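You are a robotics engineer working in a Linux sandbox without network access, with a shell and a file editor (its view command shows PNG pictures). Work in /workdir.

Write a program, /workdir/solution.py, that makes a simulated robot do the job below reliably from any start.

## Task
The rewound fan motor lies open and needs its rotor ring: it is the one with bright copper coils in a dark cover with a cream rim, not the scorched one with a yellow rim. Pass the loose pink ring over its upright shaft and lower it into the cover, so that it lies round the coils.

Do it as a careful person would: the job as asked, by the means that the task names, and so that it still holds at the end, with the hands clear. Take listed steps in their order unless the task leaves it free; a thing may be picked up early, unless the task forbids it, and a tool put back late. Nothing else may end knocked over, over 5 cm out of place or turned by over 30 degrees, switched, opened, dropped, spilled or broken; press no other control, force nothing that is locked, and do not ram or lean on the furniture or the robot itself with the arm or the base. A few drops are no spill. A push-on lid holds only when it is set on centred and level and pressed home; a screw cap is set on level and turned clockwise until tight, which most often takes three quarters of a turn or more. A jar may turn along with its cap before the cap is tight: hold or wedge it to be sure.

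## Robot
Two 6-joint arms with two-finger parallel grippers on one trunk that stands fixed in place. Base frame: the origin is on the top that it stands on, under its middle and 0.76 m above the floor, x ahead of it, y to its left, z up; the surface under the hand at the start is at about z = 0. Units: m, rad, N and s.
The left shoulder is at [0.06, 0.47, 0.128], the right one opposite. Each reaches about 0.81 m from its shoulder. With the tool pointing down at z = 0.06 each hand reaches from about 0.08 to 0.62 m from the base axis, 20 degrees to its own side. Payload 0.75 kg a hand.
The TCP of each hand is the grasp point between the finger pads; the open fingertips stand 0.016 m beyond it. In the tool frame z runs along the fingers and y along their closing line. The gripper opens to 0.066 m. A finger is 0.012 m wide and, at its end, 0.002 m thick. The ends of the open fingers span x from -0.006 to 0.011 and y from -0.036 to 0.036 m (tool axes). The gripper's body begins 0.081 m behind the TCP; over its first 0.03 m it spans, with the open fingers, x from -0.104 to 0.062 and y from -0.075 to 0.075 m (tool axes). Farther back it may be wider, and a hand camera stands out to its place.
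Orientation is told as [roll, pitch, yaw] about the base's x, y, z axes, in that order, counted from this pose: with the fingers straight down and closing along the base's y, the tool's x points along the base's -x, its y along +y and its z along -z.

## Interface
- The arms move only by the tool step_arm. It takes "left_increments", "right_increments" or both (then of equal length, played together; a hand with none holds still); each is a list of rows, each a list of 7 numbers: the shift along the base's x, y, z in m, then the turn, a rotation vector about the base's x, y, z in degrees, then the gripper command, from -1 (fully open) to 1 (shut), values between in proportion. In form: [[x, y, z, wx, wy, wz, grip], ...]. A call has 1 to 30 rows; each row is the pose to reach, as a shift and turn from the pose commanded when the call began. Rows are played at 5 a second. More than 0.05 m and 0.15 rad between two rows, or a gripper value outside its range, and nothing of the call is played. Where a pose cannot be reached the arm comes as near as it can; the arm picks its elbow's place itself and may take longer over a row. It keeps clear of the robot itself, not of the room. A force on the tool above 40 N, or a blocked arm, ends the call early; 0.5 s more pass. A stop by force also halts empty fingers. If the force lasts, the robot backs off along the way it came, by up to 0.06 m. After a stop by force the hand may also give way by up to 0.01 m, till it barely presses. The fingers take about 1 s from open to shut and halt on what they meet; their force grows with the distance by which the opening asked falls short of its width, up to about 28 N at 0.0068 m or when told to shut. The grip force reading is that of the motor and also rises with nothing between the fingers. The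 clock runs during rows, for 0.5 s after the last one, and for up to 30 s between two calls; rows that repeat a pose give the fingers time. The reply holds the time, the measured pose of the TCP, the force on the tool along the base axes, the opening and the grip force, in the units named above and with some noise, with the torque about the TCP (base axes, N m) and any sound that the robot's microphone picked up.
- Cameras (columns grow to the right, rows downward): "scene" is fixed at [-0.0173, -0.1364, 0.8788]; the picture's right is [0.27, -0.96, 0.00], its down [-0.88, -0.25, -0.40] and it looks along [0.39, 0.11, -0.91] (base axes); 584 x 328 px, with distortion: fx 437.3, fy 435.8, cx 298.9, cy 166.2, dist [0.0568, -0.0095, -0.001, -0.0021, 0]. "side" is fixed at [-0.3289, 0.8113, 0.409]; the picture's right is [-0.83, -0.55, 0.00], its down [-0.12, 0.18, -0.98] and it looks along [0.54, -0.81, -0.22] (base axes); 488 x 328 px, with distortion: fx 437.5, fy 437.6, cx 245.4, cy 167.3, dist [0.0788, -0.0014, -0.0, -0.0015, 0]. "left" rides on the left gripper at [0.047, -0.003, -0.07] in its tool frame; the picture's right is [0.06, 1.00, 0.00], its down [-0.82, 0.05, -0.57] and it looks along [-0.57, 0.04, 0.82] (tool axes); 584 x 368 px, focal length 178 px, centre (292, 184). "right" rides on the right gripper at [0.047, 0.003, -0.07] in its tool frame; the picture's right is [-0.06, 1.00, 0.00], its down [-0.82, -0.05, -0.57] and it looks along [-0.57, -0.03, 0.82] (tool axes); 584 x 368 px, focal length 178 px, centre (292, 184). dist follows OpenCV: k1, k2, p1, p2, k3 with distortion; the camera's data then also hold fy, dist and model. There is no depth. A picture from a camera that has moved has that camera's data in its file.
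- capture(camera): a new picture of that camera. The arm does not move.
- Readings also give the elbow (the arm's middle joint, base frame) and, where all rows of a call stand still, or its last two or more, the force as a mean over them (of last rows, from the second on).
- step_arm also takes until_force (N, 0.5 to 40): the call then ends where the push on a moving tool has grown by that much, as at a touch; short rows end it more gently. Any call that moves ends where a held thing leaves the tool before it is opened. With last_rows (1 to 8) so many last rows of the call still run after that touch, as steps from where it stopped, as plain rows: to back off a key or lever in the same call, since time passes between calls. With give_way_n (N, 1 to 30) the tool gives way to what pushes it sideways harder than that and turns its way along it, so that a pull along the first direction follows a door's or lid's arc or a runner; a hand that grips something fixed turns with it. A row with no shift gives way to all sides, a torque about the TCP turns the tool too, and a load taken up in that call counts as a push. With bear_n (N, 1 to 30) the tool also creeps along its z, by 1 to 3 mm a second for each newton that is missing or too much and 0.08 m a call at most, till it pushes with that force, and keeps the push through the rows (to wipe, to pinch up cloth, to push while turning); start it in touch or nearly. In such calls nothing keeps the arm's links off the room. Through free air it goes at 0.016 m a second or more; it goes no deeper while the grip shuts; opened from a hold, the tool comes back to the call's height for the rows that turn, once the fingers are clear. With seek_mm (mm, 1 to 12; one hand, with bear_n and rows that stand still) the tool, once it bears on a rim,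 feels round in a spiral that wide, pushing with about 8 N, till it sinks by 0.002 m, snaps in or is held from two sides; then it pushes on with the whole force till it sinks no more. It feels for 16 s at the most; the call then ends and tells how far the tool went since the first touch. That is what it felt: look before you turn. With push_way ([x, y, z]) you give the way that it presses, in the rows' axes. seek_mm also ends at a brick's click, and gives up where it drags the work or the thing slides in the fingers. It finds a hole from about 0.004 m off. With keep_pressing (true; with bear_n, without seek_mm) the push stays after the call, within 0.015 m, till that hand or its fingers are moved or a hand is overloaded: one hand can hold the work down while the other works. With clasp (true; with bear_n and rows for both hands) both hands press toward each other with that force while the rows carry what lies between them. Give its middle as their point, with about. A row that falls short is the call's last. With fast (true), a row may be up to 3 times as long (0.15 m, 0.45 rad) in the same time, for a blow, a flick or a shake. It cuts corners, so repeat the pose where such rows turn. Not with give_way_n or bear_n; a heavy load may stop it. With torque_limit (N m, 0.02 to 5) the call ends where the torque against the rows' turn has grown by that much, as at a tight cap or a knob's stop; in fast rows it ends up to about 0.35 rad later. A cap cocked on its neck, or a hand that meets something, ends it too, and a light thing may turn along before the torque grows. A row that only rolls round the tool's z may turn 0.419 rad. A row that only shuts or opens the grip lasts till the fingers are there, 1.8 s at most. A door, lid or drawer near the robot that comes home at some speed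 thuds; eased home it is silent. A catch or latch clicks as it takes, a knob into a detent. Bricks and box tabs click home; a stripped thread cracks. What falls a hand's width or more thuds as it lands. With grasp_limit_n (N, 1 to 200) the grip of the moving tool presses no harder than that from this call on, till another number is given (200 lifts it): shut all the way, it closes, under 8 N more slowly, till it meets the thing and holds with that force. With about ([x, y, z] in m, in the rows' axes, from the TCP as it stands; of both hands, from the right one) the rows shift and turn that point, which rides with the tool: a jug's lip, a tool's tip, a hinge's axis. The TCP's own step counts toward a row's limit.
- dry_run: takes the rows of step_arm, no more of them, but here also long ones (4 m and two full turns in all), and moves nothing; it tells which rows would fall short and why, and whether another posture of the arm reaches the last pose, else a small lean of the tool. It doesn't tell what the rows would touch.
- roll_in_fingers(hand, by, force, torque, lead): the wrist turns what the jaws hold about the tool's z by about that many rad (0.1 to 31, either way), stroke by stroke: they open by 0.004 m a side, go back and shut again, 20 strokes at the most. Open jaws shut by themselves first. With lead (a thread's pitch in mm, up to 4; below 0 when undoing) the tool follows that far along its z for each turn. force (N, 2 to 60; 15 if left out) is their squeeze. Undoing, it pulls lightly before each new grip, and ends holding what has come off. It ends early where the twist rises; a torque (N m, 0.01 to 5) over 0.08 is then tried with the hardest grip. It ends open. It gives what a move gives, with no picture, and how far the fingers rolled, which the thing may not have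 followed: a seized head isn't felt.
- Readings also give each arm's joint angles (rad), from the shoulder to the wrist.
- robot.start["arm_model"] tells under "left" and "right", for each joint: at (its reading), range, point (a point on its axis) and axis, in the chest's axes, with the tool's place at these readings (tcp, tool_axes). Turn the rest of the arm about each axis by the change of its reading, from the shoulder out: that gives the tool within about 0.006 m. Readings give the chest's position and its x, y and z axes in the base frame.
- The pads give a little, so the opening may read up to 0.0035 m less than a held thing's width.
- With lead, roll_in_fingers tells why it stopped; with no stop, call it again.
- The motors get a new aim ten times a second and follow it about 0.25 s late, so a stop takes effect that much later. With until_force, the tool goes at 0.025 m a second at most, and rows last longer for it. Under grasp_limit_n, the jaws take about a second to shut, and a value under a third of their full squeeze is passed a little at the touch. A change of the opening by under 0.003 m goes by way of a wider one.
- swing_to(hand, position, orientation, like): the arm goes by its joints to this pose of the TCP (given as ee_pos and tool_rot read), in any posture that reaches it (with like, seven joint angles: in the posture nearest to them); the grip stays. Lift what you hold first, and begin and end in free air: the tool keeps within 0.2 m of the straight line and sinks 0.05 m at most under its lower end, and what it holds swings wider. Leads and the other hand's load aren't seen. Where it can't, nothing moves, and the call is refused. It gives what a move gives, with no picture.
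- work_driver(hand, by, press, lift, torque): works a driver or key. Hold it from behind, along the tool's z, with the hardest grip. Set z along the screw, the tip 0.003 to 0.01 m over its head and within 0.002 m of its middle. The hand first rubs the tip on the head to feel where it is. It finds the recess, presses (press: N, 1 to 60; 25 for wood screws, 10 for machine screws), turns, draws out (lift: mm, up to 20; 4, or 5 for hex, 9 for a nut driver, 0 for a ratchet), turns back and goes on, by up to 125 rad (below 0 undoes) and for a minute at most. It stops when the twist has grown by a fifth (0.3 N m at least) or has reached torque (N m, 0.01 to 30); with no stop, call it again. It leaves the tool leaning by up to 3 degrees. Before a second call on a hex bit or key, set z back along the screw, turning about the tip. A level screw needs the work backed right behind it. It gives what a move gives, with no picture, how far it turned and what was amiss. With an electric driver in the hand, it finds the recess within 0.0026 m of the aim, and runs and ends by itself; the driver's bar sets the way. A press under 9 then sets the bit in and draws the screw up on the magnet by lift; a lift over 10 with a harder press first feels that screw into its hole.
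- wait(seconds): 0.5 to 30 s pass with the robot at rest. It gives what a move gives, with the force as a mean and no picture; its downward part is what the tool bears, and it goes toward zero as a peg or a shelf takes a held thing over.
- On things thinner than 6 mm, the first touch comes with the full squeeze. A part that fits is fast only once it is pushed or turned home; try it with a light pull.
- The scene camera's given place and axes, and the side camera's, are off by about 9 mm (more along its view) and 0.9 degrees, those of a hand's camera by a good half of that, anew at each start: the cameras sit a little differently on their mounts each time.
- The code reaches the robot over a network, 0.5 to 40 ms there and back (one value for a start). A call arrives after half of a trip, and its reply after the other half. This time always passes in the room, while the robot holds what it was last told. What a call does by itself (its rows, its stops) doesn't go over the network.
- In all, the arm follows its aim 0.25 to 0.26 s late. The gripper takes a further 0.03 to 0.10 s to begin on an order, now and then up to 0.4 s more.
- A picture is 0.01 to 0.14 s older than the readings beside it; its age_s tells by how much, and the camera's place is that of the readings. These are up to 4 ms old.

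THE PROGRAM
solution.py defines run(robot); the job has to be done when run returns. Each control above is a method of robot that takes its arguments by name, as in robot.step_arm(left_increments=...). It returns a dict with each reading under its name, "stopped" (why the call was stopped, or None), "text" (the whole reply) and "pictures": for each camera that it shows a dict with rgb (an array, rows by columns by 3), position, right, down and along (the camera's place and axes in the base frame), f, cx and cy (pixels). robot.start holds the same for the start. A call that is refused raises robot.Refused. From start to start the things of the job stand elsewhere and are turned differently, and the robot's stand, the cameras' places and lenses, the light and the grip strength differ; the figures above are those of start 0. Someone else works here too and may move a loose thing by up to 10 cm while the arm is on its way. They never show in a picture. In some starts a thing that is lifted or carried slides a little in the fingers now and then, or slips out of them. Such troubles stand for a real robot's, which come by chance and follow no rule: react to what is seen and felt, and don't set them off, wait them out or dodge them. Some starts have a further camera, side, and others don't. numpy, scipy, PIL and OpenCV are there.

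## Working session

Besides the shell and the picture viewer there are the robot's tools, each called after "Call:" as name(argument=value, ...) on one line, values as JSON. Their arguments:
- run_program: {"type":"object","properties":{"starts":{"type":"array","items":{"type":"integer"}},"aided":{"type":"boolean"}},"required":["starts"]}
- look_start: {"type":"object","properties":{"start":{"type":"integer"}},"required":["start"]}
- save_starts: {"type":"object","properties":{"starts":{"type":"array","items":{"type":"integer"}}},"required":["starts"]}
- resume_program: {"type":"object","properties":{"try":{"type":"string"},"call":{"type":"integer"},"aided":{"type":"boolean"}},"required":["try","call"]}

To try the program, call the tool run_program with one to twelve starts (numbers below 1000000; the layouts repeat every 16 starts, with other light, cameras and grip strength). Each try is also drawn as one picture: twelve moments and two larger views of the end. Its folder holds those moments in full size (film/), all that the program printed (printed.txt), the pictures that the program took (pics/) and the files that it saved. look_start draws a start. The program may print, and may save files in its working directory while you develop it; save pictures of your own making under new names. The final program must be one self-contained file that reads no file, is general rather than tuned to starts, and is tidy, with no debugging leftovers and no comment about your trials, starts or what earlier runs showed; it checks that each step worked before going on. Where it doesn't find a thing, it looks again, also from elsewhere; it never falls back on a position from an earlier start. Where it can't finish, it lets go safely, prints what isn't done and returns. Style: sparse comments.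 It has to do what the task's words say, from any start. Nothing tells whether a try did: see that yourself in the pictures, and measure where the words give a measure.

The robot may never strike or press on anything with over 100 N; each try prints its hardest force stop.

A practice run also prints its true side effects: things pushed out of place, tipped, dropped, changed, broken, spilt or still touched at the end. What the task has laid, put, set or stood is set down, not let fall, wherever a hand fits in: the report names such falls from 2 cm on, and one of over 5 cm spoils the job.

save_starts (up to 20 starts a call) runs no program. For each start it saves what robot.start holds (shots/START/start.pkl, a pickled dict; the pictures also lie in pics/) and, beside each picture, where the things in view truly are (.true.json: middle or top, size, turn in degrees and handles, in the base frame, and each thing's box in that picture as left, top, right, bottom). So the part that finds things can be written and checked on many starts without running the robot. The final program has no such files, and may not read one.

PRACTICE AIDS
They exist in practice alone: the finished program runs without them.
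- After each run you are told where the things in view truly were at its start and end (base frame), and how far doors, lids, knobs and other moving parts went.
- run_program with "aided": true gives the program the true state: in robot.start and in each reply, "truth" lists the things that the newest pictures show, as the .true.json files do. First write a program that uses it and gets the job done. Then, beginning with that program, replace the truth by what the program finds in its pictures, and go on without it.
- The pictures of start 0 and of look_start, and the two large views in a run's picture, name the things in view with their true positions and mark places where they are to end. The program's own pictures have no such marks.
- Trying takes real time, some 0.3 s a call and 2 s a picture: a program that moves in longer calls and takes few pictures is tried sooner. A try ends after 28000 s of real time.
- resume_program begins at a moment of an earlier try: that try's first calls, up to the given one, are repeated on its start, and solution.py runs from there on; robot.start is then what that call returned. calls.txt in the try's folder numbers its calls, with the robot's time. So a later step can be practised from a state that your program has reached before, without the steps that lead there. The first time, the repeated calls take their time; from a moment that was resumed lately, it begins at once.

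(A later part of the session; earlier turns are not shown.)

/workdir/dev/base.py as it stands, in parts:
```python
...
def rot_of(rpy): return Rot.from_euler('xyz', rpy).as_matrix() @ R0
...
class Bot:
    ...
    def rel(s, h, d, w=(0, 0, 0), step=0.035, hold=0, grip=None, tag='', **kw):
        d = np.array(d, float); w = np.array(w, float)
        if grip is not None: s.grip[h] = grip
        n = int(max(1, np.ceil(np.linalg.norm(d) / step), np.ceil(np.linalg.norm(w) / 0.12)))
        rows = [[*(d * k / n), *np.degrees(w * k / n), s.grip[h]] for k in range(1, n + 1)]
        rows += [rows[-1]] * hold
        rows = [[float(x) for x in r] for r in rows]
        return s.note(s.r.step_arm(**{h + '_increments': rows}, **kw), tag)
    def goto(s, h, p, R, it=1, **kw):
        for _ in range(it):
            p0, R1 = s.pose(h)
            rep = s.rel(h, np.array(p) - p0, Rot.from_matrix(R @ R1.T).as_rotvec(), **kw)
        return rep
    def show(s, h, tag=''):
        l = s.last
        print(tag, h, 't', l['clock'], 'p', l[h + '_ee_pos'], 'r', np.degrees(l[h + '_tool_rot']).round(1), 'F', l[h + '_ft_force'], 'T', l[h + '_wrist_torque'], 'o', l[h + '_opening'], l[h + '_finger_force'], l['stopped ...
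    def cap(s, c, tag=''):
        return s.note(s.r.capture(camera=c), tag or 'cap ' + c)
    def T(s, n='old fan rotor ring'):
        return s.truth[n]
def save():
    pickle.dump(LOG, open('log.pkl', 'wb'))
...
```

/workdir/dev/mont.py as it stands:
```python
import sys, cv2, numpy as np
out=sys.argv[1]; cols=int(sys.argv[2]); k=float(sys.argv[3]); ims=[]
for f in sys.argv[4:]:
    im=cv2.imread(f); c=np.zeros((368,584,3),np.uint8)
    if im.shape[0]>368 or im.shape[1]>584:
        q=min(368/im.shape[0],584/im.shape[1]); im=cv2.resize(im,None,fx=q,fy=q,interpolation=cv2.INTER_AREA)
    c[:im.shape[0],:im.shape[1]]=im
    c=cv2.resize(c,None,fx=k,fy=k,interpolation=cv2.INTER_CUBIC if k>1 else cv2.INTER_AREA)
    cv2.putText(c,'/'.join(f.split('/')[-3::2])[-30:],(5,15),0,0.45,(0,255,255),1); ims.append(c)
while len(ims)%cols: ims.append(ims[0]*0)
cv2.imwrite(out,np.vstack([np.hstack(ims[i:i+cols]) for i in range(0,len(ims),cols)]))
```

Call:
run_program(starts=[0], aided=true)

```text
start 0: the program ran to its end; ended at 88 s after 117 calls; force stops 0; side effects: old fan rotor ring was let fall 2 cm into its place; picture: runs/003_start0/film.png
truly, at the start (base frame, m): old fan rotor ring middle [0.351, -0.204, 0.012], turned 89.0 degrees; rewound fan bottom cover middle [0.34, 0.02, 0.018], turned 90.0 degrees; rewound fan stator middle [0.34, 0.02, 0.077], turned 90.0 degrees; plastic tub middle [0.35, -0.41, 0.043], turned 90.0 degrees; thin screwdriver middle [0.471, 0.076, 0.006], turned -143.0 degrees; hexagonal pot middle [0.493, 0.165, 0.02], turned 96.0 degrees; slot insulating paper middle [0.5, -0.212, 0.0]; grey fan top cover middle [0.308, 0.322, 0.073], turned 130.0 degrees; combination pliers handle middle [0.42, 0.257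, 0.007], turned to 0.0 degrees (shut 0.0, open 32.0); leather wallet middle [0.528, -0.312, 0.014], turned 76.0 degrees; combination pliers middle [0.401, 0.264, 0.007], turned -144.0 degrees; grey fan stator middle [0.308, 0.322, 0.093], turned 130.0 degrees; grey fan bottom cover middle [0.308, 0.322, 0.034], turned 130.0 degrees; short screwdriver middle [0.474, 0.252, 0.01], turned -128.0 degrees; finned motor housing middle [0.592, -0.085, 0.067], turned 90.0 degrees; notebook middle [0.34, 0.359, 0.008], turned 50.0 degrees
truly, at the end (base frame, m): old fan rotor ring middle [0.344, -0.218, 0.012], turned 92.0 degrees; rewound fan bottom cover middle [0.34, 0.02, 0.018], turned 90.0 degrees; plastic tub middle [0.35, -0.41, 0.043], turned 90.0 degrees; slot insulating paper middle [0.5, -0.212, 0.0]; leather wallet middle [0.528, -0.312, 0.014], turned 76.0 degrees; grey fan top cover middle [0.308, 0.322, 0.073], turned 130.0 degrees; grey fan stator middle [0.308, 0.322, 0.093], turned 130.0 degrees; grey fan bottom cover middle [0.308, 0.322, 0.034], turned 130.0 degrees; notebook middle [0.34, 0.359, 0.008], turned 50.0 degrees; combination pliers middle [0.401, 0.264, 0.007], turned -144.0 degrees; finned motor housing middle [0.592, -0.085, 0.067], turned 90.0 degrees; combination pliers handle middle [0.42, 0.257, 0.007], turned to 0.0 degrees (shut 0.0, open 32.0); rewound fan stator middle [0.34, 0.02, 0.077], turned 90.0 degrees; burnt fan stator middle [0.61, -0.47, 0.077], turned 110.0 degrees; burnt fan bottom cover middle [0.61, -0.47, 0.018], turned 110.0 degrees; hexagonal pot middle [0.493, 0.165, 0.02], turned 96.0 degrees
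truly, parts that move: combination pliers handle turns from 0 (shut) to 32 (open) degrees: 0 at the start, 0 to 0 on the way, 0 at the end
382] r [-0.9  1.1  0.1] F [-10.3, -6.9, -4.0] T [0.11, -0.26, 0.05] o 0.0 20.3 None
step 1 -1 right t 74.7 p [0.3508, -0.2621, 0.1382] r [-0.9  1.1  0.1] F [-5.8, -3.0, -0.1] T [-0.04, -0.01, 0.02] o 0.0 20.6 None
step 1 -1 right t 75.4 p [0.3516, -0.2632, 0.1382] r [-0.9  1.1  0.1] F [-1.5, -1.2, -1.0] T [0.08, -0.22, -0.02] o 0.0 20.1 None
step 1 -1 right t 76.2 p [0.3525, -0.2646, 0.1384] r [-0.9  1.1  0.1] F [2.2, 1.7, 1.9] T [-0.02, -0.12, -0.03] o 0.0 19.9 None
step 1 -1 right t 76.9 p [0.352, -0.266, 0.137] r [-1.   1.3  0.1] F [7.1, 6.5, 3.6] T [-0.01, -0.02, -0.01] o 0.0 20.0 None
step 1 -1 right t 77.7 p [0.3529, -0.2688, 0.136] r [-1.1  1.5  0.1] F [8.3, 6.4, 2.1] T [0.02, -0.1, -0.02] o 0.0 19.9 None
step 1 -1 right t 78.4 p [0.3517, -0.271, 0.1341] r [-1.3  1.8  0.1] F [9.3, 7.9, 2.8] T [-0.22, 0.24, -0.02] o 0.0 20.2 None
step 1 -1 right t 79.2 p [0.3524, -0.2727, 0.1337] r [-1.3  1.9  0.1] F [10.2, 8.0, 2.8] T [-0.19, 0.19, -0.04] o 0.0 19.7 None
step 1 -1 right t 79.9 p [0.3519, -0.2751, 0.1321] r [-1.5  2.1  0.1] F [10.8, 8.9, 1.7] T [-0.18, 0.21, -0.01] o 0.0 20.2 None
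step 1 -1 right t 80.6 p [0.3513, -0.2769, 0.1325] r [-1.5  2.1  0.1] F [12.2, 10.1, 1.6] T [-0.18, 0.25, -0.05] o 0.0 20.6 None
step 2 1 right t 81.4 p [0.3517, -0.278, 0.1325] r [-1.5  2.1  0.1] F [8.4, 7.6, -0.7] T [0.02, -0.1, -0.01] o 0.0 20.1 None
step 2 1 right t 82.2 p [0.3508, -0.2786, 0.1332] r [-1.6  2.3  0.1] F [3.9, 3.3, -5.3] T [0.15, -0.29, 0.0] o 0.0 19.8 None
step 2 1 right t 82.9 p [0.3501, -0.2791, 0.1337] r [-1.7  2.4  0.1] F [1.6, 1.1, -7.6] T [0.14, -0.29, 0.02] o 0.0 20.1 None
step 2 1 right t 83.7 p [0.3496, -0.2796, 0.1358] r [-1.7  2.5  0. ] F [-1.6, 0.3, -8.7] T [0.15, -0.28, -0.02] o 0.0 20.2 None
step 2 1 right t 84.4 p [0.3494, -0.2797, 0.1377] r [-1.7  2.5  0. ] F [-1.6, 0.5, -8.1] T [0.13, -0.29, -0.03] o 0.0 20.5 None
step 2 1 right t 85.2 p [0.3489, -0.2802, 0.1389] r [-1.7  2.5  0. ] F [-0.6, 0.8, -7.9] T [0.16, -0.28, -0.03] o 0.0 20.2 None
step 2 1 right t 85.9 p [0.3496, -0.28, 0.1412] r [-1.7  2.5  0. ] F [-1.1, -0.5, -8.9] T [0.14, -0.28, 0.0] o 0.0 19.7 None
step 2 1 right t 86.7 p [0.3503, -0.2792, 0.1437] r [-1.7  2.5  0. ] F [-1.6, -0.7, -7.7] T [0.17, -0.23, 0.02] o 0.0 19.8 None
step 2 1 right t 87.4 p [0.3496, -0.2796, 0.1457] r [-1.7  2.5  0. ] F [-1.0, 0.1, -7.7] T [0.09, -0.25, 0.03] o 0.0 20.3 None
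step 2 1 right t 88.1 p [0.3501, -0.2794, 0.148] r [-1.7  2.5  0. ] F [-0.8, -1.0, -7.7] T [0.12, -0.24, 0.01] o 0.0 20.3 None
```

```bash
cd /workdir; cut -c1-150 runs/003_start0/printed.txt | sed -e 's/right //' -e 's/None//' | head -72; python3 - <<'E'
import pickle
L=pickle.load(open('runs/003_start0/log.pkl','rb'))
for i,(tag,r) in enumerate(L):
    for t in r.get('truth') or []:
        if 'ring' in t['name'] and 30<i<75: print(i,tag,r.get('clock'),t['centre'],t['tilt'],t['foot_top_z'])
E
ls runs/003_start0/pics/*right.png | tr '\n' ' '
```

```text
 t 4.0 p [0.3411, -0.0548, 0.2405] r [ 0.1 -0.3 -0.1] F [-14.6, -22.7, -13.4] T [0.18, -0.23, -0.07] o 0.0662 0.2 
 t 5.8 p [0.3443, -0.0527, 0.2428] r [0.3 7.2 0.1] F [-2.0, -1.8, 0.7] T [0.19, -0.26, -0.03] o 0.0662 0.0 
 t 7.3 p [0.3437, -0.0519, 0.2411] r [0.4 7.8 0.4] F [-1.8, -1.4, 2.1] T [-0.14, -0.04, 0.01] o 0.0662 0.0 
 t 9.2 p [0.3396, -0.0816, 0.1781] r [-0.1 20.5 -0.3] F [11.1, 11.8, 0.7] T [-0.25, 0.02, 0.07] o 0.0662 0.2 
 t 11.0 p [0.3381, -0.0816, 0.134] r [ 0.4 19.9  0.3] F [-4.2, -5.4, -6.5] T [0.33, -0.13, -0.06] o 0.0662 0.1 
 t 12.9 p [0.34, -0.0801, 0.1296] r [-0.2 -0.6  0.2] F [12.3, 16.6, 2.2] T [-0.21, 0.13, 0.02] o 0.0662 0.0 
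 t 14.5 p [0.34, -0.0803, 0.0995] r [ 0.6 -0.4 -0.3] F [0.0, 1.4, 4.5] T [-0.28, 0.09, 0.03] o 0.0662 0.0 
 t 16.5 p [0.3397, -0.0807, 0.0907] r [-0.3 20.5 -0.1] F [-13.1, -12.8, -3.6] T [0.02, -0.2, -0.03] o 0.0662 0.1 
 t 18.8 p [0.3425, -0.0979, 0.2458] r [ 0.3 -0.7  0.2] F [11.4, 14.9, 6.2] T [0.11, 0.04, 0.04] o 0.0662 0.0 
 t 24.4 p [0.3523, -0.2783, 0.0266] r [ 0.  -0.2  0.1] F [1.8, 2.0, 6.6] T [-0.14, 0.27, -0.01] o 0.0662 0.1 
 t 26.6 p [0.3518, -0.2786, 0.0255] r [ 0.   0.  -0.1] F [-0.6, -0.8, 5.2] T [0.18, -0.16, -0.05] o 0.0107 27.9 
 t 28.0 p [0.3506, -0.2799, 0.1494] r [-1.5  1.8 -0.1] F [0.1, -1.6, -7.3] T [0.04, -0.22, -0.01] o 0.0 20.0 
wait t 30.6 p [0.351, -0.2794, 0.1514] r [-1.4  1.7  0. ] F [1.0, -0.2, -7.0] T [0.09, -0.27, 0.03] o 0.0 19.9 
wait t 33.1 p [0.3512, -0.2791, 0.1524] r [-1.3  1.6  0. ] F [2.3, 0.8, -5.7] T [0.08, -0.21, 0.02] o 0.0 19.8 
wait t 35.6 p [0.3513, -0.2789, 0.1531] r [-1.3  1.5  0. ] F [2.9, 1.5, -4.9] T [0.07, -0.21, -0.04] o 0.0 20.2 
wait t 38.2 p [0.3514, -0.2787, 0.1538] r [-1.2  1.5  0. ] F [3.0, 1.9, -4.3] T [0.06, -0.16, 0.02] o 0.0 19.6 
wait t 40.7 p [0.3515, -0.2786, 0.1543] r [-1.2  1.4  0. ] F [3.6, 1.1, -2.6] T [0.06, -0.13, 0.02] o 0.0 20.4 
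wait t 43.2 p [0.3514, -0.2784, 0.1546] r [-1.1  1.4  0.1] F [4.6, 2.4, -2.1] T [0.03, -0.12, 0.01] o 0.0 19.9 
step 2 -1 t 44.0 p [0.3514, -0.2784, 0.1546] r [-1.1  1.3  0.1] F [2.9, 1.7, 1.2] T [-0.1, 0.02, -0.02] o 0.0 19.6 stopped in row 1 (right hand)
step 2 -1 t 44.8 p [0.3521, -0.2778, 0.1546] r [-1.   1.1  0.1] F [4.0, 2.9, 4.3] T [-0.25, 0.18, -0.01] o 0.0 20.2 
step 2 -1 t 45.5 p [0.3522, -0.2779, 0.1529] r [-0.9  1.   0.1] F [5.0, 3.5, 5.7] T [-0.23, 0.15, -0.03] o 0.0 20.0 
step 2 -1 t 46.2 p [0.3523, -0.2779, 0.1512] r [-0.8  1.   0.1] F [3.7, 4.1, 5.4] T [-0.24, 0.19, -0.01] o 0.0 19.7 
step 2 -1 t 47.0 p [0.3521, -0.278, 0.15] r [-0.8  0.9  0.1] F [4.5, 3.9, 5.2] T [-0.24, 0.2, 0.02] o 0.0 20.5 
step 2 -1 t 47.8 p [0.3519, -0.2781, 0.1487] r [-0.8  0.9  0. ] F [2.8, 2.9, 5.4] T [-0.3, 0.19, 0.04] o 0.0 19.9 
step 2 -1 t 48.5 p [0.3526, -0.2775, 0.1478] r [-0.6  0.7  0. ] F [1.6, 1.6, 6.5] T [-0.23, 0.2, -0.02] o 0.0 19.8 
step 2 -1 t 49.2 p [0.3526, -0.2778, 0.1463] r [-0.6  0.6  0. ] F [1.6, 1.8, 5.8] T [-0.22, 0.21, 0.01] o 0.0 20.1 
step 2 -1 t 50.0 p [0.3523, -0.2779, 0.1441] r [-0.6  0.6  0. ] F [1.1, 2.5, 6.8] T [-0.23, 0.21, 0.02] o 0.0 20.2 
step 2 -1 t 50.7 p [0.3522, -0.278, 0.1426] r [-0.6  0.6  0. ] F [2.4, 1.1, 6.4] T [-0.29, 0.19, -0.01] o 0.0 19.9 
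step 0 1 t 51.5 p [0.3519, -0.2782, 0.1412] r [-0.7  0.8  0. ] F [-1.4, -0.5, 4.7] T [-0.2, 0.17, 0.02] o 0.0 20.0 
step 0 1 t 52.2 p [0.3525, -0.2786, 0.1386] r [-0.9  1.1  0.1] F [-11.2, -6.2, -4.2] T [0.04, -0.18, -0.04] o 0.0 19.5 
step 0 1 t 53.0 p [0.3546, -0.2783, 0.138] r [-0.9  1.1  0.1] F [-11.6, -6.4, -4.1] T [0.04, -0.2, -0.01] o 0.0 19.6 
step 0 1 t 53.7 p [0.3559, -0.2785, 0.1385] r [-0.9  1.1  0.1] F [-11.3, -6.4, -4.5] T [0.15, -0.28, -0.04] o 0.0 20.3 
step 0 1 t 54.5 p [0.3583, -0.2784, 0.1384] r [-0.9  1.1  0.1] F [-12.2, -5.9, -4.8] T [0.1, -0.26, 0.0] o 0.0 19.9 
step 0 1 t 55.2 p [0.3606, -0.2794, 0.1376] r [-0.9  1.2  0.1] F [-12.4, -5.9, -3.6] T [0.02, -0.18, 0.0] o 0.0 19.9 
step 0 1 t 56.0 p [0.3632, -0.2789, 0.1378] r [-0.9  1.1  0.1] F [-12.1, -6.3, -4.9] T [0.11, -0.24, -0.03] o 0.0 20.1 
step 0 1 t 56.7 p [0.365, -0.2788, 0.1381] r [-0.9  1.1  0.1] F [-11.8, -5.6, -3.4] T [0.05, -0.31, -0.01] o 0.0 19.9 
step 0 1 t 57.5 p [0.367, -0.2785, 0.1382] r [-0.8  1.1  0.1] F [-11.4, -6.5, -4.4] T [0.11, -0.31, 0.02] o 0.0 20.0 
step 0 1 t 58.2 p [0.369, -0.2785, 0.1379] r [-0.9  1.2  0.1] F [-11.8, -5.9, -4.4] T [0.04, -0.18, -0.02] o 0.0 19.8 
step 0 -1 t 59.0 p [0.3693, -0.2785, 0.1377] r [-0.9  1.2  0.1] F [1.9, 1.1, 1.5] T [-0.09, 0.03, 0.02] o 0.0 20.4 
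step 0 -1 t 59.7 p [0.3687, -0.2789, 0.1372] r [-1.   1.3  0.1] F [7.9, 3.6, 4.3] T [-0.14, 0.16, 0.04] o 0.0 20.3 
step 0 -1 t 60.5 p [0.367, -0.2788, 0.1358] r [-1.1  1.5  0.1] F [8.9, 4.6, 4.2] T [-0.14, 0.13, 0.04] o 0.0 20.0 
step 0 -1 t 61.2 p [0.365, -0.2786, 0.1347] r [-1.3  1.8  0.1] F [11.4, 6.4, 1.4] T [-0.11, 0.15, 0.04] o 0.0 20.0 
step 0 -1 t 61.9 p [0.3633, -0.2787, 0.1329] r [-1.4  2.   0.1] F [13.1, 5.8, 1.7] T [-0.22, 0.22, 0.04] o 0.0 20.4 
step 0 -1 t 62.7 p [0.3614, -0.2785, 0.1318] r [-1.5  2.1  0.1] F [13.3, 6.8, 2.4] T [-0.22, 0.2, 0.05] o 0.0 20.6 
step 0 -1 t 63.5 p [0.3592, -0.2788, 0.1316] r [-1.5  2.1  0. ] F [13.3, 7.1, 2.3] T [-0.22, 0.22, 0.06] o 0.0 19.4 
step 0 -1 t 64.2 p [0.3579, -0.2791, 0.1313] r [-1.5  2.1  0. ] F [13.6, 7.4, 1.3] T [-0.19, 0.22, 0.02] o 0.0 20.0 
step 0 -1 t 64.9 p [0.3563, -0.2787, 0.1313] r [-1.5  2.1  0. ] F [13.7, 7.3, 1.1] T [-0.18, 0.22, 0.09] o 0.0 20.0 
step 0 -1 t 65.7 p [0.354, -0.2787, 0.1313] r [-1.5  2.1  0. ] F [13.0, 7.3, 1.1] T [-0.21, 0.23, 0.03] o 0.0 19.7 
step 1 1 t 66.5 p [0.3529, -0.2773, 0.1313] r [-1.5  2.1  0.1] F [7.1, 5.1, -0.4] T [-0.14, 0.17, 0.02] o 0.0 20.3 
step 1 1 t 67.2 p [0.3519, -0.2759, 0.1314] r [-1.5  2.1  0.1] F [10.3, 5.8, 0.5] T [-0.18, 0.12, 0.06] o 0.0 20.4 
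step 1 1 t 67.9 p [0.3508, -0.2744, 0.1314] r [-1.5  2.1  0.1] F [4.1, 1.7, -2.7] T [-0.1, 0.04, 0.05] o 0.0 20.0 
step 1 1 t 68.7 p [0.3506, -0.2734, 0.1319] r [-1.5  2.   0.1] F [-2.4, -3.3, -6.6] T [0.02, -0.06, 0.04] o 0.0 20.2 
step 1 1 t 69.4 p [0.3492, -0.2711, 0.132] r [-1.5  2.   0. ] F [-2.6, -4.0, -4.1] T [-0.12, 0.08, 0.02] o 0.0 20.2 
step 1 1 t 70.2 p [0.3502, -0.2696, 0.1334] r [-1.3  1.7  0. ] F [-6.9, -5.7, -4.6] T [0.0, -0.09, 0.05] o 0.0 19.8 
step 1 1 t 71.0 p [0.3508, -0.2681, 0.1349] r [-1.2  1.5  0.1] F [-7.5, -6.5, -5.8] T [0.1, -0.29, 0.06] o 0.0 20.0 
step 1 1 t 71.7 p [0.351, -0.2654, 0.1372] r [-1.   1.3  0.1] F [-8.9, -7.7, -4.8] T [0.1, -0.29, 0.08] o 0.0 20.2 
step 1 1 t 72.4 p [0.3504, -0.2635, 0.1376] r [-0.9  1.2  0.1] F [-8.5, -7.6, -2.7] T [0.02, -0.11, 0.03] o 0.0 20.2 
step 1 1 t 73.2 p [0.35, -0.2614, 0.1381] r [-0.9  1.1  0.1] F [-10.3, -8.4, -4.4] T [0.04, -0.23, 0.06] o 0.0 20.1 
step 1 -1 t 74.0 p [0.3501, -0.2612, 0.1382] r [-0.9  1.1  0.1] F [-10.3, -6.9, -4.0] T [0.11, -0.26, 0.05] o 0.0 20.3 
step 1 -1 t 74.7 p [0.3508, -0.2621, 0.1382] r [-0.9  1.1  0.1] F [-5.8, -3.0, -0.1] T [-0.04, -0.01, 0.02] o 0.0 20.6 
step 1 -1 t 75.4 p [0.3516, -0.2632, 0.1382] r [-0.9  1.1  0.1] F [-1.5, -1.2, -1.0] T [0.08, -0.22, -0.02] o 0.0 20.1 
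step 1 -1 t 76.2 p [0.3525, -0.2646, 0.1384] r [-0.9  1.1  0.1] F [2.2, 1.7, 1.9] T [-0.02, -0.12, -0.03] o 0.0 19.9 
step 1 -1 t 76.9 p [0.352, -0.266, 0.137] r [-1.   1.3  0.1] F [7.1, 6.5, 3.6] T [-0.01, -0.02, -0.01] o 0.0 20.0 
step 1 -1 t 77.7 p [0.3529, -0.2688, 0.136] r [-1.1  1.5  0.1] F [8.3, 6.4, 2.1] T [0.02, -0.1, -0.02] o 0.0 19.9 
step 1 -1 t 78.4 p [0.3517, -0.271, 0.1341] r [-1.3  1.8  0.1] F [9.3, 7.9, 2.8] T [-0.22, 0.24, -0.02] o 0.0 20.2 
step 1 -1 t 79.2 p [0.3524, -0.2727, 0.1337] r [-1.3  1.9  0.1] F [10.2, 8.0, 2.8] T [-0.19, 0.19, -0.04] o 0.0 19.7 
step 1 -1 t 79.9 p [0.3519, -0.2751, 0.1321] r [-1.5  2.1  0.1] F [10.8, 8.9, 1.7] T [-0.18, 0.21, -0.01] o 0.0 20.2 
step 1 -1 t 80.6 p [0.3513, -0.2769, 0.1325] r [-1.5  2.1  0.1] F [12.2, 10.1, 1.6] T [-0.18, 0.25, -0.05] o 0.0 20.6 
step 2 1 t 81.4 p [0.3517, -0.278, 0.1325] r [-1.5  2.1  0.1] F [8.4, 7.6, -0.7] T [0.02, -0.1, -0.01] o 0.0 20.1 
step 2 1 t 82.2 p [0.3508, -0.2786, 0.1332] r [-1.6  2.3  0.1] F [3.9, 3.3, -5.3] T [0.15, -0.29, 0.0] o 0.0 19.8 
step 2 1 t 82.9 p [0.3501, -0.2791, 0.1337] r [-1.7  2.4  0.1] F [1.6, 1.1, -7.6] T [0.14, -0.29, 0.02] o 0.0 20.1 
step 2 1 t 83.7 p [0.3496, -0.2796, 0.1358] r [-1.7  2.5  0. ] F [-1.6, 0.3, -8.7] T [0.15, -0.28, -0.02] o 0.0 20.2 
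31  22.9 [0.351, -0.204, 0.012] 0 [0.0, 0.025]
32  23.6 [0.351, -0.204, 0.012] 0 [0.0, 0.025]
33  24.4 [0.351, -0.204, 0.012] 0 [0.0, 0.025]
34 cap right None [0.351, -0.204, 0.012] 0 [0.0, 0.025]
35  26.6 [0.351, -0.206, 0.012] 0 [0.0, 0.025]
36 cap right None [0.351, -0.206, 0.012] 0 [0.0, 0.025]
37  28.0 [0.344, -0.218, 0.012] 0 [0.0, 0.025]
38 cap right None [0.344, -0.218, 0.012] 0 [0.0, 0.025]
39 wait 30.6 [0.344, -0.218, 0.012] 0 [0.0, 0.025]
40 wait 33.1 [0.344, -0.218, 0.012] 0 [0.0, 0.025]
41 wait 35.6 [0.344, -0.218, 0.012] 0 [0.0, 0.025]
42 wait 38.2 [0.344, -0.218, 0.012] 0 [0.0, 0.025]
43 wait 40.7 [0.344, -0.218, 0.012] 0 [0.0, 0.025]
44 wait 43.2 [0.344, -0.218, 0.012] 0 [0.0, 0.025]
45 cap right None [0.344, -0.218, 0.012] 0 [0.0, 0.025]
46 step 2 -1 44.0 [0.344, -0.218, 0.012] 0 [0.0, 0.025]
47 step 2 -1 44.8 [0.344, -0.218, 0.012] 0 [0.0, 0.025]
48 step 2 -1 45.5 [0.344, -0.218, 0.012] 0 [0.0, 0.025]
49 step 2 -1 46.2 [0.344, -0.218, 0.012] 0 [0.0, 0.025]
50 step 2 -1 47.0 [0.344, -0.218, 0.012] 0 [0.0, 0.025]
51 cap right None [0.344, -0.218, 0.012] 0 [0.0, 0.025]
52 step 2 -1 47.8 [0.344, -0.218, 0.012] 0 [0.0, 0.025]
53 step 2 -1 48.5 [0.344, -0.218, 0.012] 0 [0.0, 0.025]
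54 step 2 -1 49.2 [0.344, -0.218, 0.012] 0 [0.0, 0.025]
55 step 2 -1 50.0 [0.344, -0.218, 0.012] 0 [0.0, 0.025]
56 step 2 -1 50.7 [0.344, -0.218, 0.012] 0 [0.0, 0.025]
57 cap right None [0.344, -0.218, 0.012] 0 [0.0, 0.025]
58 step 0 1 51.5 [0.344, -0.218, 0.012] 0 [0.0, 0.025]
59 step 0 1 52.2 [0.344, -0.218, 0.012] 0 [0.0, 0.025]
60 step 0 1 53.0 [0.344, -0.218, 0.012] 0 [0.0, 0.025]
61 step 0 1 53.7 [0.344, -0.218, 0.012] 0 [0.0, 0.025]
62 step 0 1 54.5 [0.344, -0.218, 0.012] 0 [0.0, 0.025]
63 cap right None [0.344, -0.218, 0.012] 0 [0.0, 0.025]
64 step 0 1 55.2 [0.344, -0.218, 0.012] 0 [0.0, 0.025]
65 step 0 1 56.0 [0.344, -0.218, 0.012] 0 [0.0, 0.025]
66 step 0 1 56.7 [0.344, -0.218, 0.012] 0 [0.0, 0.025]
67 step 0 1 57.5 [0.344, -0.218, 0.012] 0 [0.0, 0.025]
68 step 0 1 58.2 [0.344, -0.218, 0.012] 0 [0.0, 0.025]
69 cap right None [0.344, -0.218, 0.012] 0 [0.0, 0.025]
70 step 0 -1 59.0 [0.344, -0.218, 0.012] 0 [0.0, 0.025]
71 step 0 -1 59.7 [0.344, -0.218, 0.012] 0 [0.0, 0.025]
72 step 0 -1 60.5 [0.344, -0.218, 0.012] 0 [0.0, 0.025]
73 step 0 -1 61.2 [0.344, -0.218, 0.012] 0 [0.0, 0.025]
74 step 0 -1 61.9 [0.344, -0.218, 0.012] 0 [0.0, 0.025]
runs/003_start0/pics/000_right.png runs/003_start0/pics/004_right.png runs/003_start0/pics/008_right.png runs/003_start0/pics/011_right.png runs/003_start0/pics/014_right.png runs/003_start0/pics/018_right.png runs/003_start0/pics/021_right.png runs/003_start0/pics/024_right.png runs/003_start0/pics/028_right.png runs/003_start0/pics/031_right.png runs/003_start0/pics/038_right.png runs/003_start0/pics/040_right.png runs/003_start0/pics/043_right.png runs/003_start0/pics/053_right.png runs/003_start0/pics/059_right.png runs/003_start0/pics/066_right.png runs/003_start0/pics/073_right.png runs/003_start0/pics/079_right.png runs/003_start0/pics/086_right.png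 runs/003_start0/pics/093_right.png runs/003_start0/pics/100_right.png runs/003_start0/pics/106_right.png runs/003_start0/pics/113_right.png runs/003_start0/pics/120_right.png runs/003_start0/pics/126_right.png runs/003_start0/pics/133_right.png 
```

```bash
cd /workdir; P=runs/003_start0/pics; python3 dev/mont.py dev/m.png 2 1.2 $P/004_right.png $P/014_right.png $P/018_right.png $P/021_right.png $P/024_right.png $P/028_right.png
```

```text
(no output)
```

View /workdir/dev/m.png

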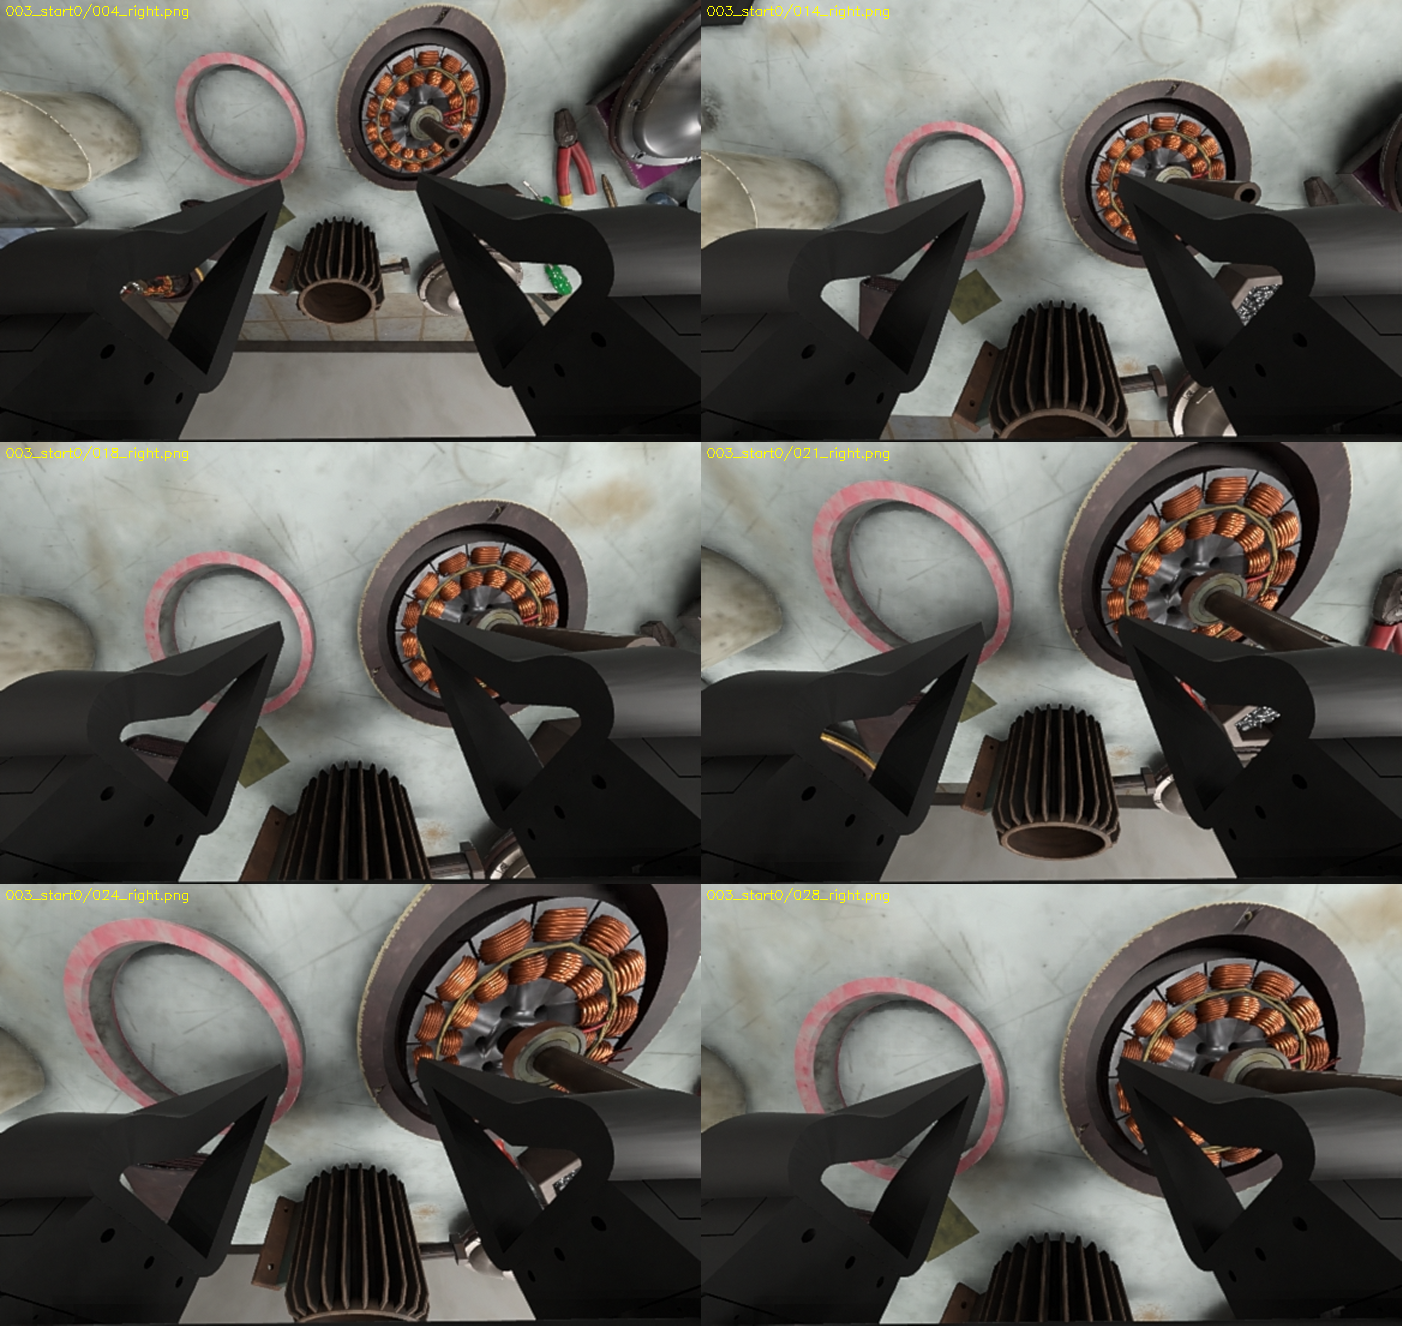

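```bash
cd /workdir; cat > dev/vis0.py <<'E'
import numpy as np, cv2, pickle
from scipy.optimize import least_squares
def project(cam, P):
    d = np.asarray(P, float) - cam['position']
    z = d @ cam['along']; zz = np.maximum(z, 1e-3)
    x, y = d @ cam['right'] / zz, d @ cam['down'] / zz
    if cam.get('dist') is not None:
        k1, k2, p1, p2, k3 = cam['dist']; r2 = np.minimum(x*x + y*y, 2.0); g = 1 + r2*(k1 + r2*(k2 + r2*k3))
        x, y = x*g + 2*p1*x*y + p2*(r2 + 2*x*x), y*g + p1*(r2 + 2*y*y) + 2*p2*x*y
    return np.stack([cam['cx'] + cam['f']*x, cam['cy'] + cam.get('fy', cam['f'])*y], -1), z
def frame(pose):
    n = np.array([pose[3], pose[4], 1.0]); n /= np.linalg.norm(n)
    a = np.array([1.0, 0, 0]) - n[0]*n; a /= np.linalg.norm(a)
    return a, np.cross(n, a), n
def circle(pose, r, z, ang):
    a, b, n = frame(pose)
    r = np.asarray(r)[..., None]; z = np.asarray(z)[..., None]
    return pose[:3] + z*n + r*(np.cos(ang)[:, None]*a + np.sin(ang)[:, None]*b)
def find_edges(cam, img, pose, r, z, sign, reach, N=180, floor=6):
    ang = np.arange(N)*2*np.pi/N
    uv, dep = project(cam, circle(pose, r, z, ang))
    t = project(cam, circle(pose, r, z, ang + 0.01))[0] - uv
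    nr = np.stack([t[:, 1], -t[:, 0]], 1); nr /= np.linalg.norm(nr, axis=1)[:, None] + 1e-9
    out = project(cam, circle(pose, r + 0.001, z, ang))[0] - uv
    nr *= np.sign((nr*out).sum(1))[:, None]
    s = np.arange(-reach - 1, reach + 1.01, 0.5)
    g = (uv[:, None] + s[None, :, None]*nr[:, None]).astype(np.float32)
    prof = cv2.remap(img, g[..., 0], g[..., 1], cv2.INTER_LINEAR, borderMode=cv2.BORDER_REPLICATE)
    d = sign*(prof[:, 2:] - prof[:, :-2]); s = s[1:-1]
    k = np.argmax(d[:, 1:-1]*np.exp(-0.5*(s[1:-1]/reach)**2), 1) + 1; i = np.arange(N)
    a, b, c = d[i, k-1], d[i, k], d[i, k+1]
    off = s[k] + 0.25*(a - c)/np.minimum(a - 2*b + c, -1e-6)
    h, w = img.shape
    ok = (b > floor) & (b >= a) & (b >= c) & (dep > 0.02) & (uv > 3).all(1) & (uv[:, 0] < w - 4) & (uv[:, 1] < h - 4)
    return ang[ok], (uv + off[:, None]*nr)[ok], nr[ok], b[ok]
def chan(cam, w): return cv2.GaussianBlur(cam['rgb'].astype(np.float32) @ np.float32(w), (0, 0), 0.7)
def fit(cam, model, pose, reaches=(10, 6, 3, 2, 2)):
    pose = np.array(pose, float); ims = [chan(cam, m[2]) for m in model]
    for reach in reaches:
        E = [find_edges(cam, im, pose, m[0], m[1], m[3], reach, floor=m[4]) for m, im in zip(model, ims)]
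        def res(p): return np.concatenate([((project(cam, circle(p, m[0], m[1], e[0]))[0] - e[1])*e[2]).sum(1) for m, e in zip(model, E)])
        pose = least_squares(res, pose, loss='cauchy', f_scale=max(0.35, reach/6), x_scale=[1e-3]*3 + [1e-2]*2).x
    return pose, E, res(pose)
def coarse(cam, model, pose, span=0.04, step=0.002):
    best = []
    ang = np.arange(60)*2*np.pi/60; g = np.arange(-span, span + 1e-6, step)
    D = np.stack(np.meshgrid(g, g, [-0.012, -0.006, 0, 0.006, 0.012], indexing='ij'), -1).reshape(-1, 3); S = 0
    for m in model:
        im = chan(cam, m[2]); v = []
        for dr in (-0.0025, 0.0025):
            uv = project(cam, circle(np.array(pose, float), m[0] + dr, m[1], ang)[None] + D[:, None])[0].astype(np.float32)
            v.append(cv2.remap(im, uv[..., 0], uv[..., 1], cv2.INTER_LINEAR, borderMode=cv2.BORDER_REPLICATE))
        S = S + np.clip(m[3]*(v[1] - v[0]), -3*m[4], 5*m[4]).mean(1)/m[4]
    p = np.array(pose, float); p[:3] += D[np.argmax(S)]
    return p
def draw(cam, items, k=2):
    im = cv2.resize(cam['rgb'][..., ::-1], None, fx=k, fy=k, interpolation=cv2.INTER_CUBIC).copy()
    for pose, model in items:
        for m in model:
            uv, z = project(cam, circle(pose, m[0], m[1], np.arange(120)*np.pi/60))
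            for (u, v), zz in zip(uv, z):
                if zz > 0.02 and abs(u) < 3000 and abs(v) < 3000: cv2.circle(im, (int((u + .5)*k - .5 + .5), int((v + .5)*k - .5 + .5)), 1, (0, 255, 0), -1)
    return im
def pics(run):
    L = pickle.load(open(run + '/log.pkl', 'rb')); out = []; last = None
    for i, (tag, r) in enumerate(L):
        if 'left_ee_pos' in r: last = r
        for c, p in (r.get('pictures') or {}).items():
            out.append((i, c, p, {t['name']: t for t in r.get('truth') or []}, last))
    return out
E
cat > dev/cal.py <<'E'
import sys; sys.path.insert(0,'dev')
from vis0 import *
np.set_printoptions(precision=4, suppress=True, linewidth=200)
RING=[(0.081,0,(3,-2,0),-1,12),(0.069,0,(3,-2,0),1,12)]
MOT=[(0.0985,0,(0,1,0),1,8),(0.083,0,(1,0,0),1,4),(0.0675,0.011,(0,0,1),-1,4)]
V=[p for p in pics('runs/003_start0') if p[1]=='right'][:10]+[p for p in pics('runs/002_start0') if p[1]=='left'][:4]
for name,model,c0 in (('mot',MOT,[0.34,0.02,0.036,0,0]),('ring',RING,[0.351,-0.204,0.025,0,0])):
    VV=V if name=='mot' else V[:10]
    poses=[coarse(v[2],model,c0) for v in VV]
    for it in range(3):
        F=[fit(v[2],model,p) for v,p in zip(VV,poses)]; poses=[f[0] for f in F]
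        g0=[x for m in model[1:] for x in m[:2]]
        def res(x):
            mm=[model[0][:2]]+[x[2*i:2*i+2] for i in range(len(model)-1)]; o=[]
            for j,(v,f) in enumerate(zip(VV,F)):
                p=x[len(g0)+5*j:][:5]
                o+=[((project(v[2],circle(p,m[0],m[1],e[0]))[0]-e[1])*e[2]).sum(1) for m,e in zip(mm,f[1])]
            return np.concatenate(o)
        x=least_squares(res,np.concatenate([g0]+poses),loss='cauchy',f_scale=0.4,x_scale='jac',max_nfev=30).x
        model=[model[0]]+[(x[2*i],x[2*i+1])+m[2:] for i,m in enumerate(model[1:])]
        print(name,x[:len(g0)]*1000)
    for v,f in zip(VV,F): print(v[0],v[1],f[0][:3]*1000,np.degrees(f[0][3:]),[len(e[0]) for e in f[1]],np.median(abs(f[2])))
    if name=='mot': MP=poses; MM=model
    else:
        for a,b in zip(poses,MP): 
            A=np.array(frame(b)); print('rel',A@(a[:3]-b[:3])*1000, np.degrees(A@frame(a)[2])[:2])
        cv2.imwrite('dev/m.png',np.vstack([draw(V[i][2],[(MP[i],MM),(poses[i],model)]) for i in (1,7)]))
E
python3 dev/cal.py
```

```text
mot [82.9531 -0.0375 68.3042  7.3738]
mot [82.9732 -0.0649 68.4198  6.6093]
mot [82.9705 -0.0499 68.4166  6.4061]
0 right [354.0109  26.3422  26.3397] [-1.0548 -0.6517] [121, 149, 146] 0.1409552059422709
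4 right [346.1712  27.8255  25.1918] [-0.489 -1.087] [148, 160, 159] 0.10510119591733674
7 right [345.177   28.2681  24.6727] [-0.4056 -0.9903] [144, 147, 148] 0.10184893810212124
10 right [344.9067  28.2355  24.9121] [-0.4646 -0.802 ] [143, 148, 138] 0.09914372205961174
13 right [344.0967  25.5508  28.0595] [-1.4259 -0.7277] [125, 121, 121] 0.09709853125786762
16 right [342.3586  23.8432  23.604 ] [-0.857  -0.1093] [122, 124, 119] 0.11246728980275075
19 right [345.4081  26.2187  27.8282] [-0.7656 -1.3006] [86, 103, 108] 0.15254118069235897
22 right [344.9026  25.6974  26.0077] [-0.9571 -1.1701] [72, 86, 110] 0.16076954722563164
25 right [341.6929  24.1957  24.2769] [-0.9231 -0.086 ] [122, 128, 101] 0.15749609095514538
28 right [348.2479  28.0019  26.7022] [-0.6399 -1.2357] [141, 148, 154] 0.11388032608146202
0 left [360.0021  29.9785  27.5479] [-4.0569 -2.6342] [151, 159, 142] 0.10871213058832058
5 left [351.0946  32.7117  21.1057] [-2.7901 -4.403 ] [144, 165, 152] 0.0906526637589482
7 left [358.0225  20.9065  38.9805] [-4.9602 -2.1624] [120, 142, 128] 0.1208586602240802
9 left [350.798   21.0071  33.2606] [-4.1834 -2.848 ] [106, 133, 131] 0.1513554463985297
ring [70.1617 -2.2337]
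ring [70.5194 -2.9442]
ring [70.6315 -3.0944]
0 right [ 357.0615 -200.0852   14.8221] [-2.9993  0.4755] [127, 123] 0.35029427891826903
4 right [ 348.9568 -197.1536   12.1477] [-1.0641 -1.3443] [130, 142] 0.16891158494989872
7 right [ 347.1098 -196.8681   12.5248] [-0.7917 -1.0946] [123, 130] 0.1358210626359373
10 right [ 346.7519 -197.2989   11.8257] [-1.0056 -0.6561] [111, 113] 0.12426715304944833
13 right [ 346.2697 -200.1967   15.5648] [-1.6651 -0.4285] [112, 101] 0.1250006829743863
16 right [ 344.8349 -202.022    12.9948] [-1.0381  0.1425] [111, 102] 0.1599319500781256
19 right [ 349.1814 -199.4695   12.4714] [-0.8494 -1.3801] [73, 108] 0.17173891665296742
22 right [ 348.0097 -199.7488    9.7305] [-0.6709  1.0318] [103, 66] 0.18197754365574204
25 right [ 344.3979 -200.9455   12.4387] [-0.922  0.939] [100, 75] 0.22546368177254966
28 right [ 351.3873 -197.6536   12.8211] [-1.0673 -0.733 ] [148, 132] 0.13939612328588624
rel [   2.8856 -226.5438   -8.9963] [-1.9416  1.1256]
rel [   2.7107 -225.186    -8.7977] [-0.5749 -0.2571]
rel [   1.8743 -225.3125   -8.269 ] [-0.386  -0.1043]
rel [   1.7647 -225.6955   -9.9431] [-0.5408  0.1459]
rel [   1.9328 -225.8879   -9.6779] [-0.2391  0.299 ]
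rel [   2.3238 -225.885   -10.2141] [-0.1811  0.2518]
rel [   3.6363 -225.9785  -10.2803] [-0.0838 -0.0794]
rel [   2.9118 -225.7315  -11.721 ] [0.2853 2.2009]
rel [   2.5194 -225.1587  -11.5422] [0.0011 1.0248]
rel [   3.0385 -225.9024   -9.0469] [-0.4274  0.5024]
```

View /workdir/dev/m.png

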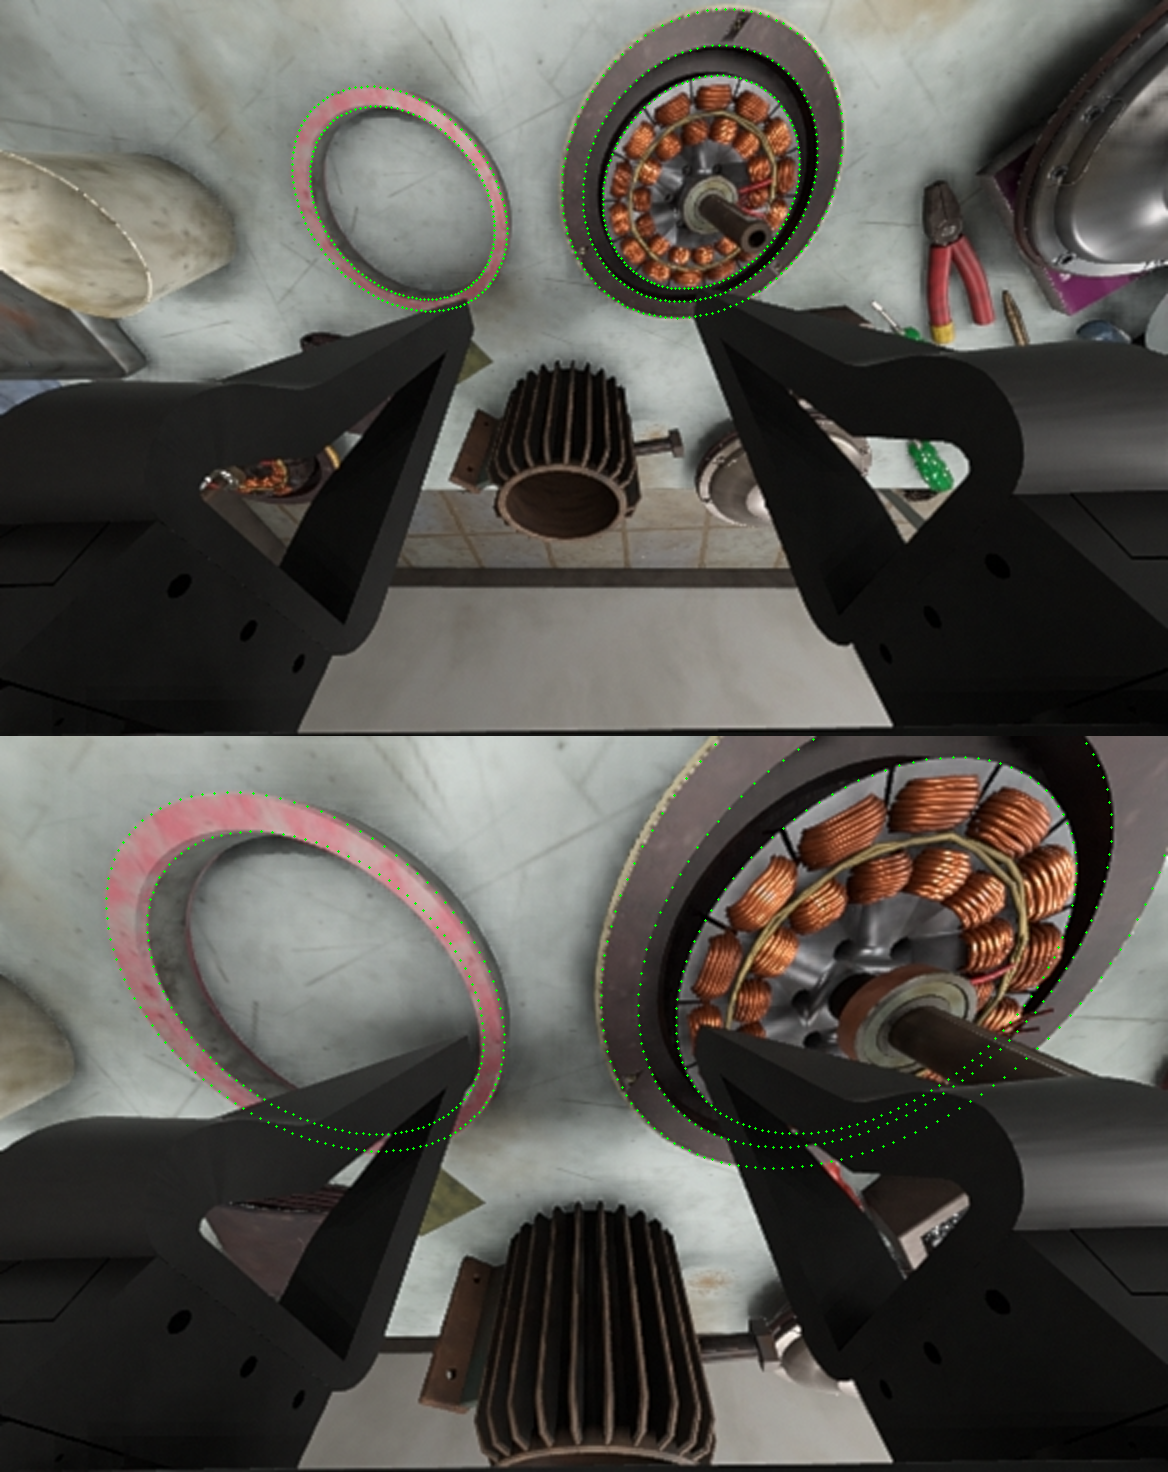

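```bash
cd /workdir; cat > dev/e3.py <<'E'
def run(robot):
    b = Bot(robot)
    try:
        b.goto('left', [0.25, 0.22, 0.26], rot_of([0, 0, 0]))
        for z, step, lean in ((0.026, 0.01, 0), (0.026, 0.02, 0), (0.026, 0.035, 0), (0.026, 0.035, 0), (0.031, 0.01, 0), (0.034, 0.01, 0), (0.022, 0.035, 0), (0.026, 0.01, 20), (0.026, 0.035, 20), (0.031, 0.01, 20)):
            g = np.array(b.T()['centre']) + [0.003, -0.072, 0]
            R = rot_of([0, np.radians(lean), 0])
            g[0] += 0.014 * np.sin(np.radians(lean))
            b.goto('right', [g[0], g[1], 0.06], R, it=2, grip=0.0)
            b.goto('right', [g[0], g[1], z], R, it=3); b.show('right', f'\n{z} {step} {lean}')
            b.rel('right', [0, 0, 0], grip=1, hold=3); b.show('right', 'shut'); b.cap('right', 'shut')
            b.rel('right', [0, 0, 0.07], step=step); b.show('right', 'up'); b.cap('right', 'up'); print(b.T()['centre'], b.T()['tilt'])
            b.rel('right', [0, 0, -0.066], step=0.01)
            b.rel('right', [0, 0, 0], grip=0, hold=2); b.rel('right', [0, 0, 0.04])
    finally:
        save()
E
cat dev/base.py dev/e3.py > solution.py
```

```text
(no output)
```

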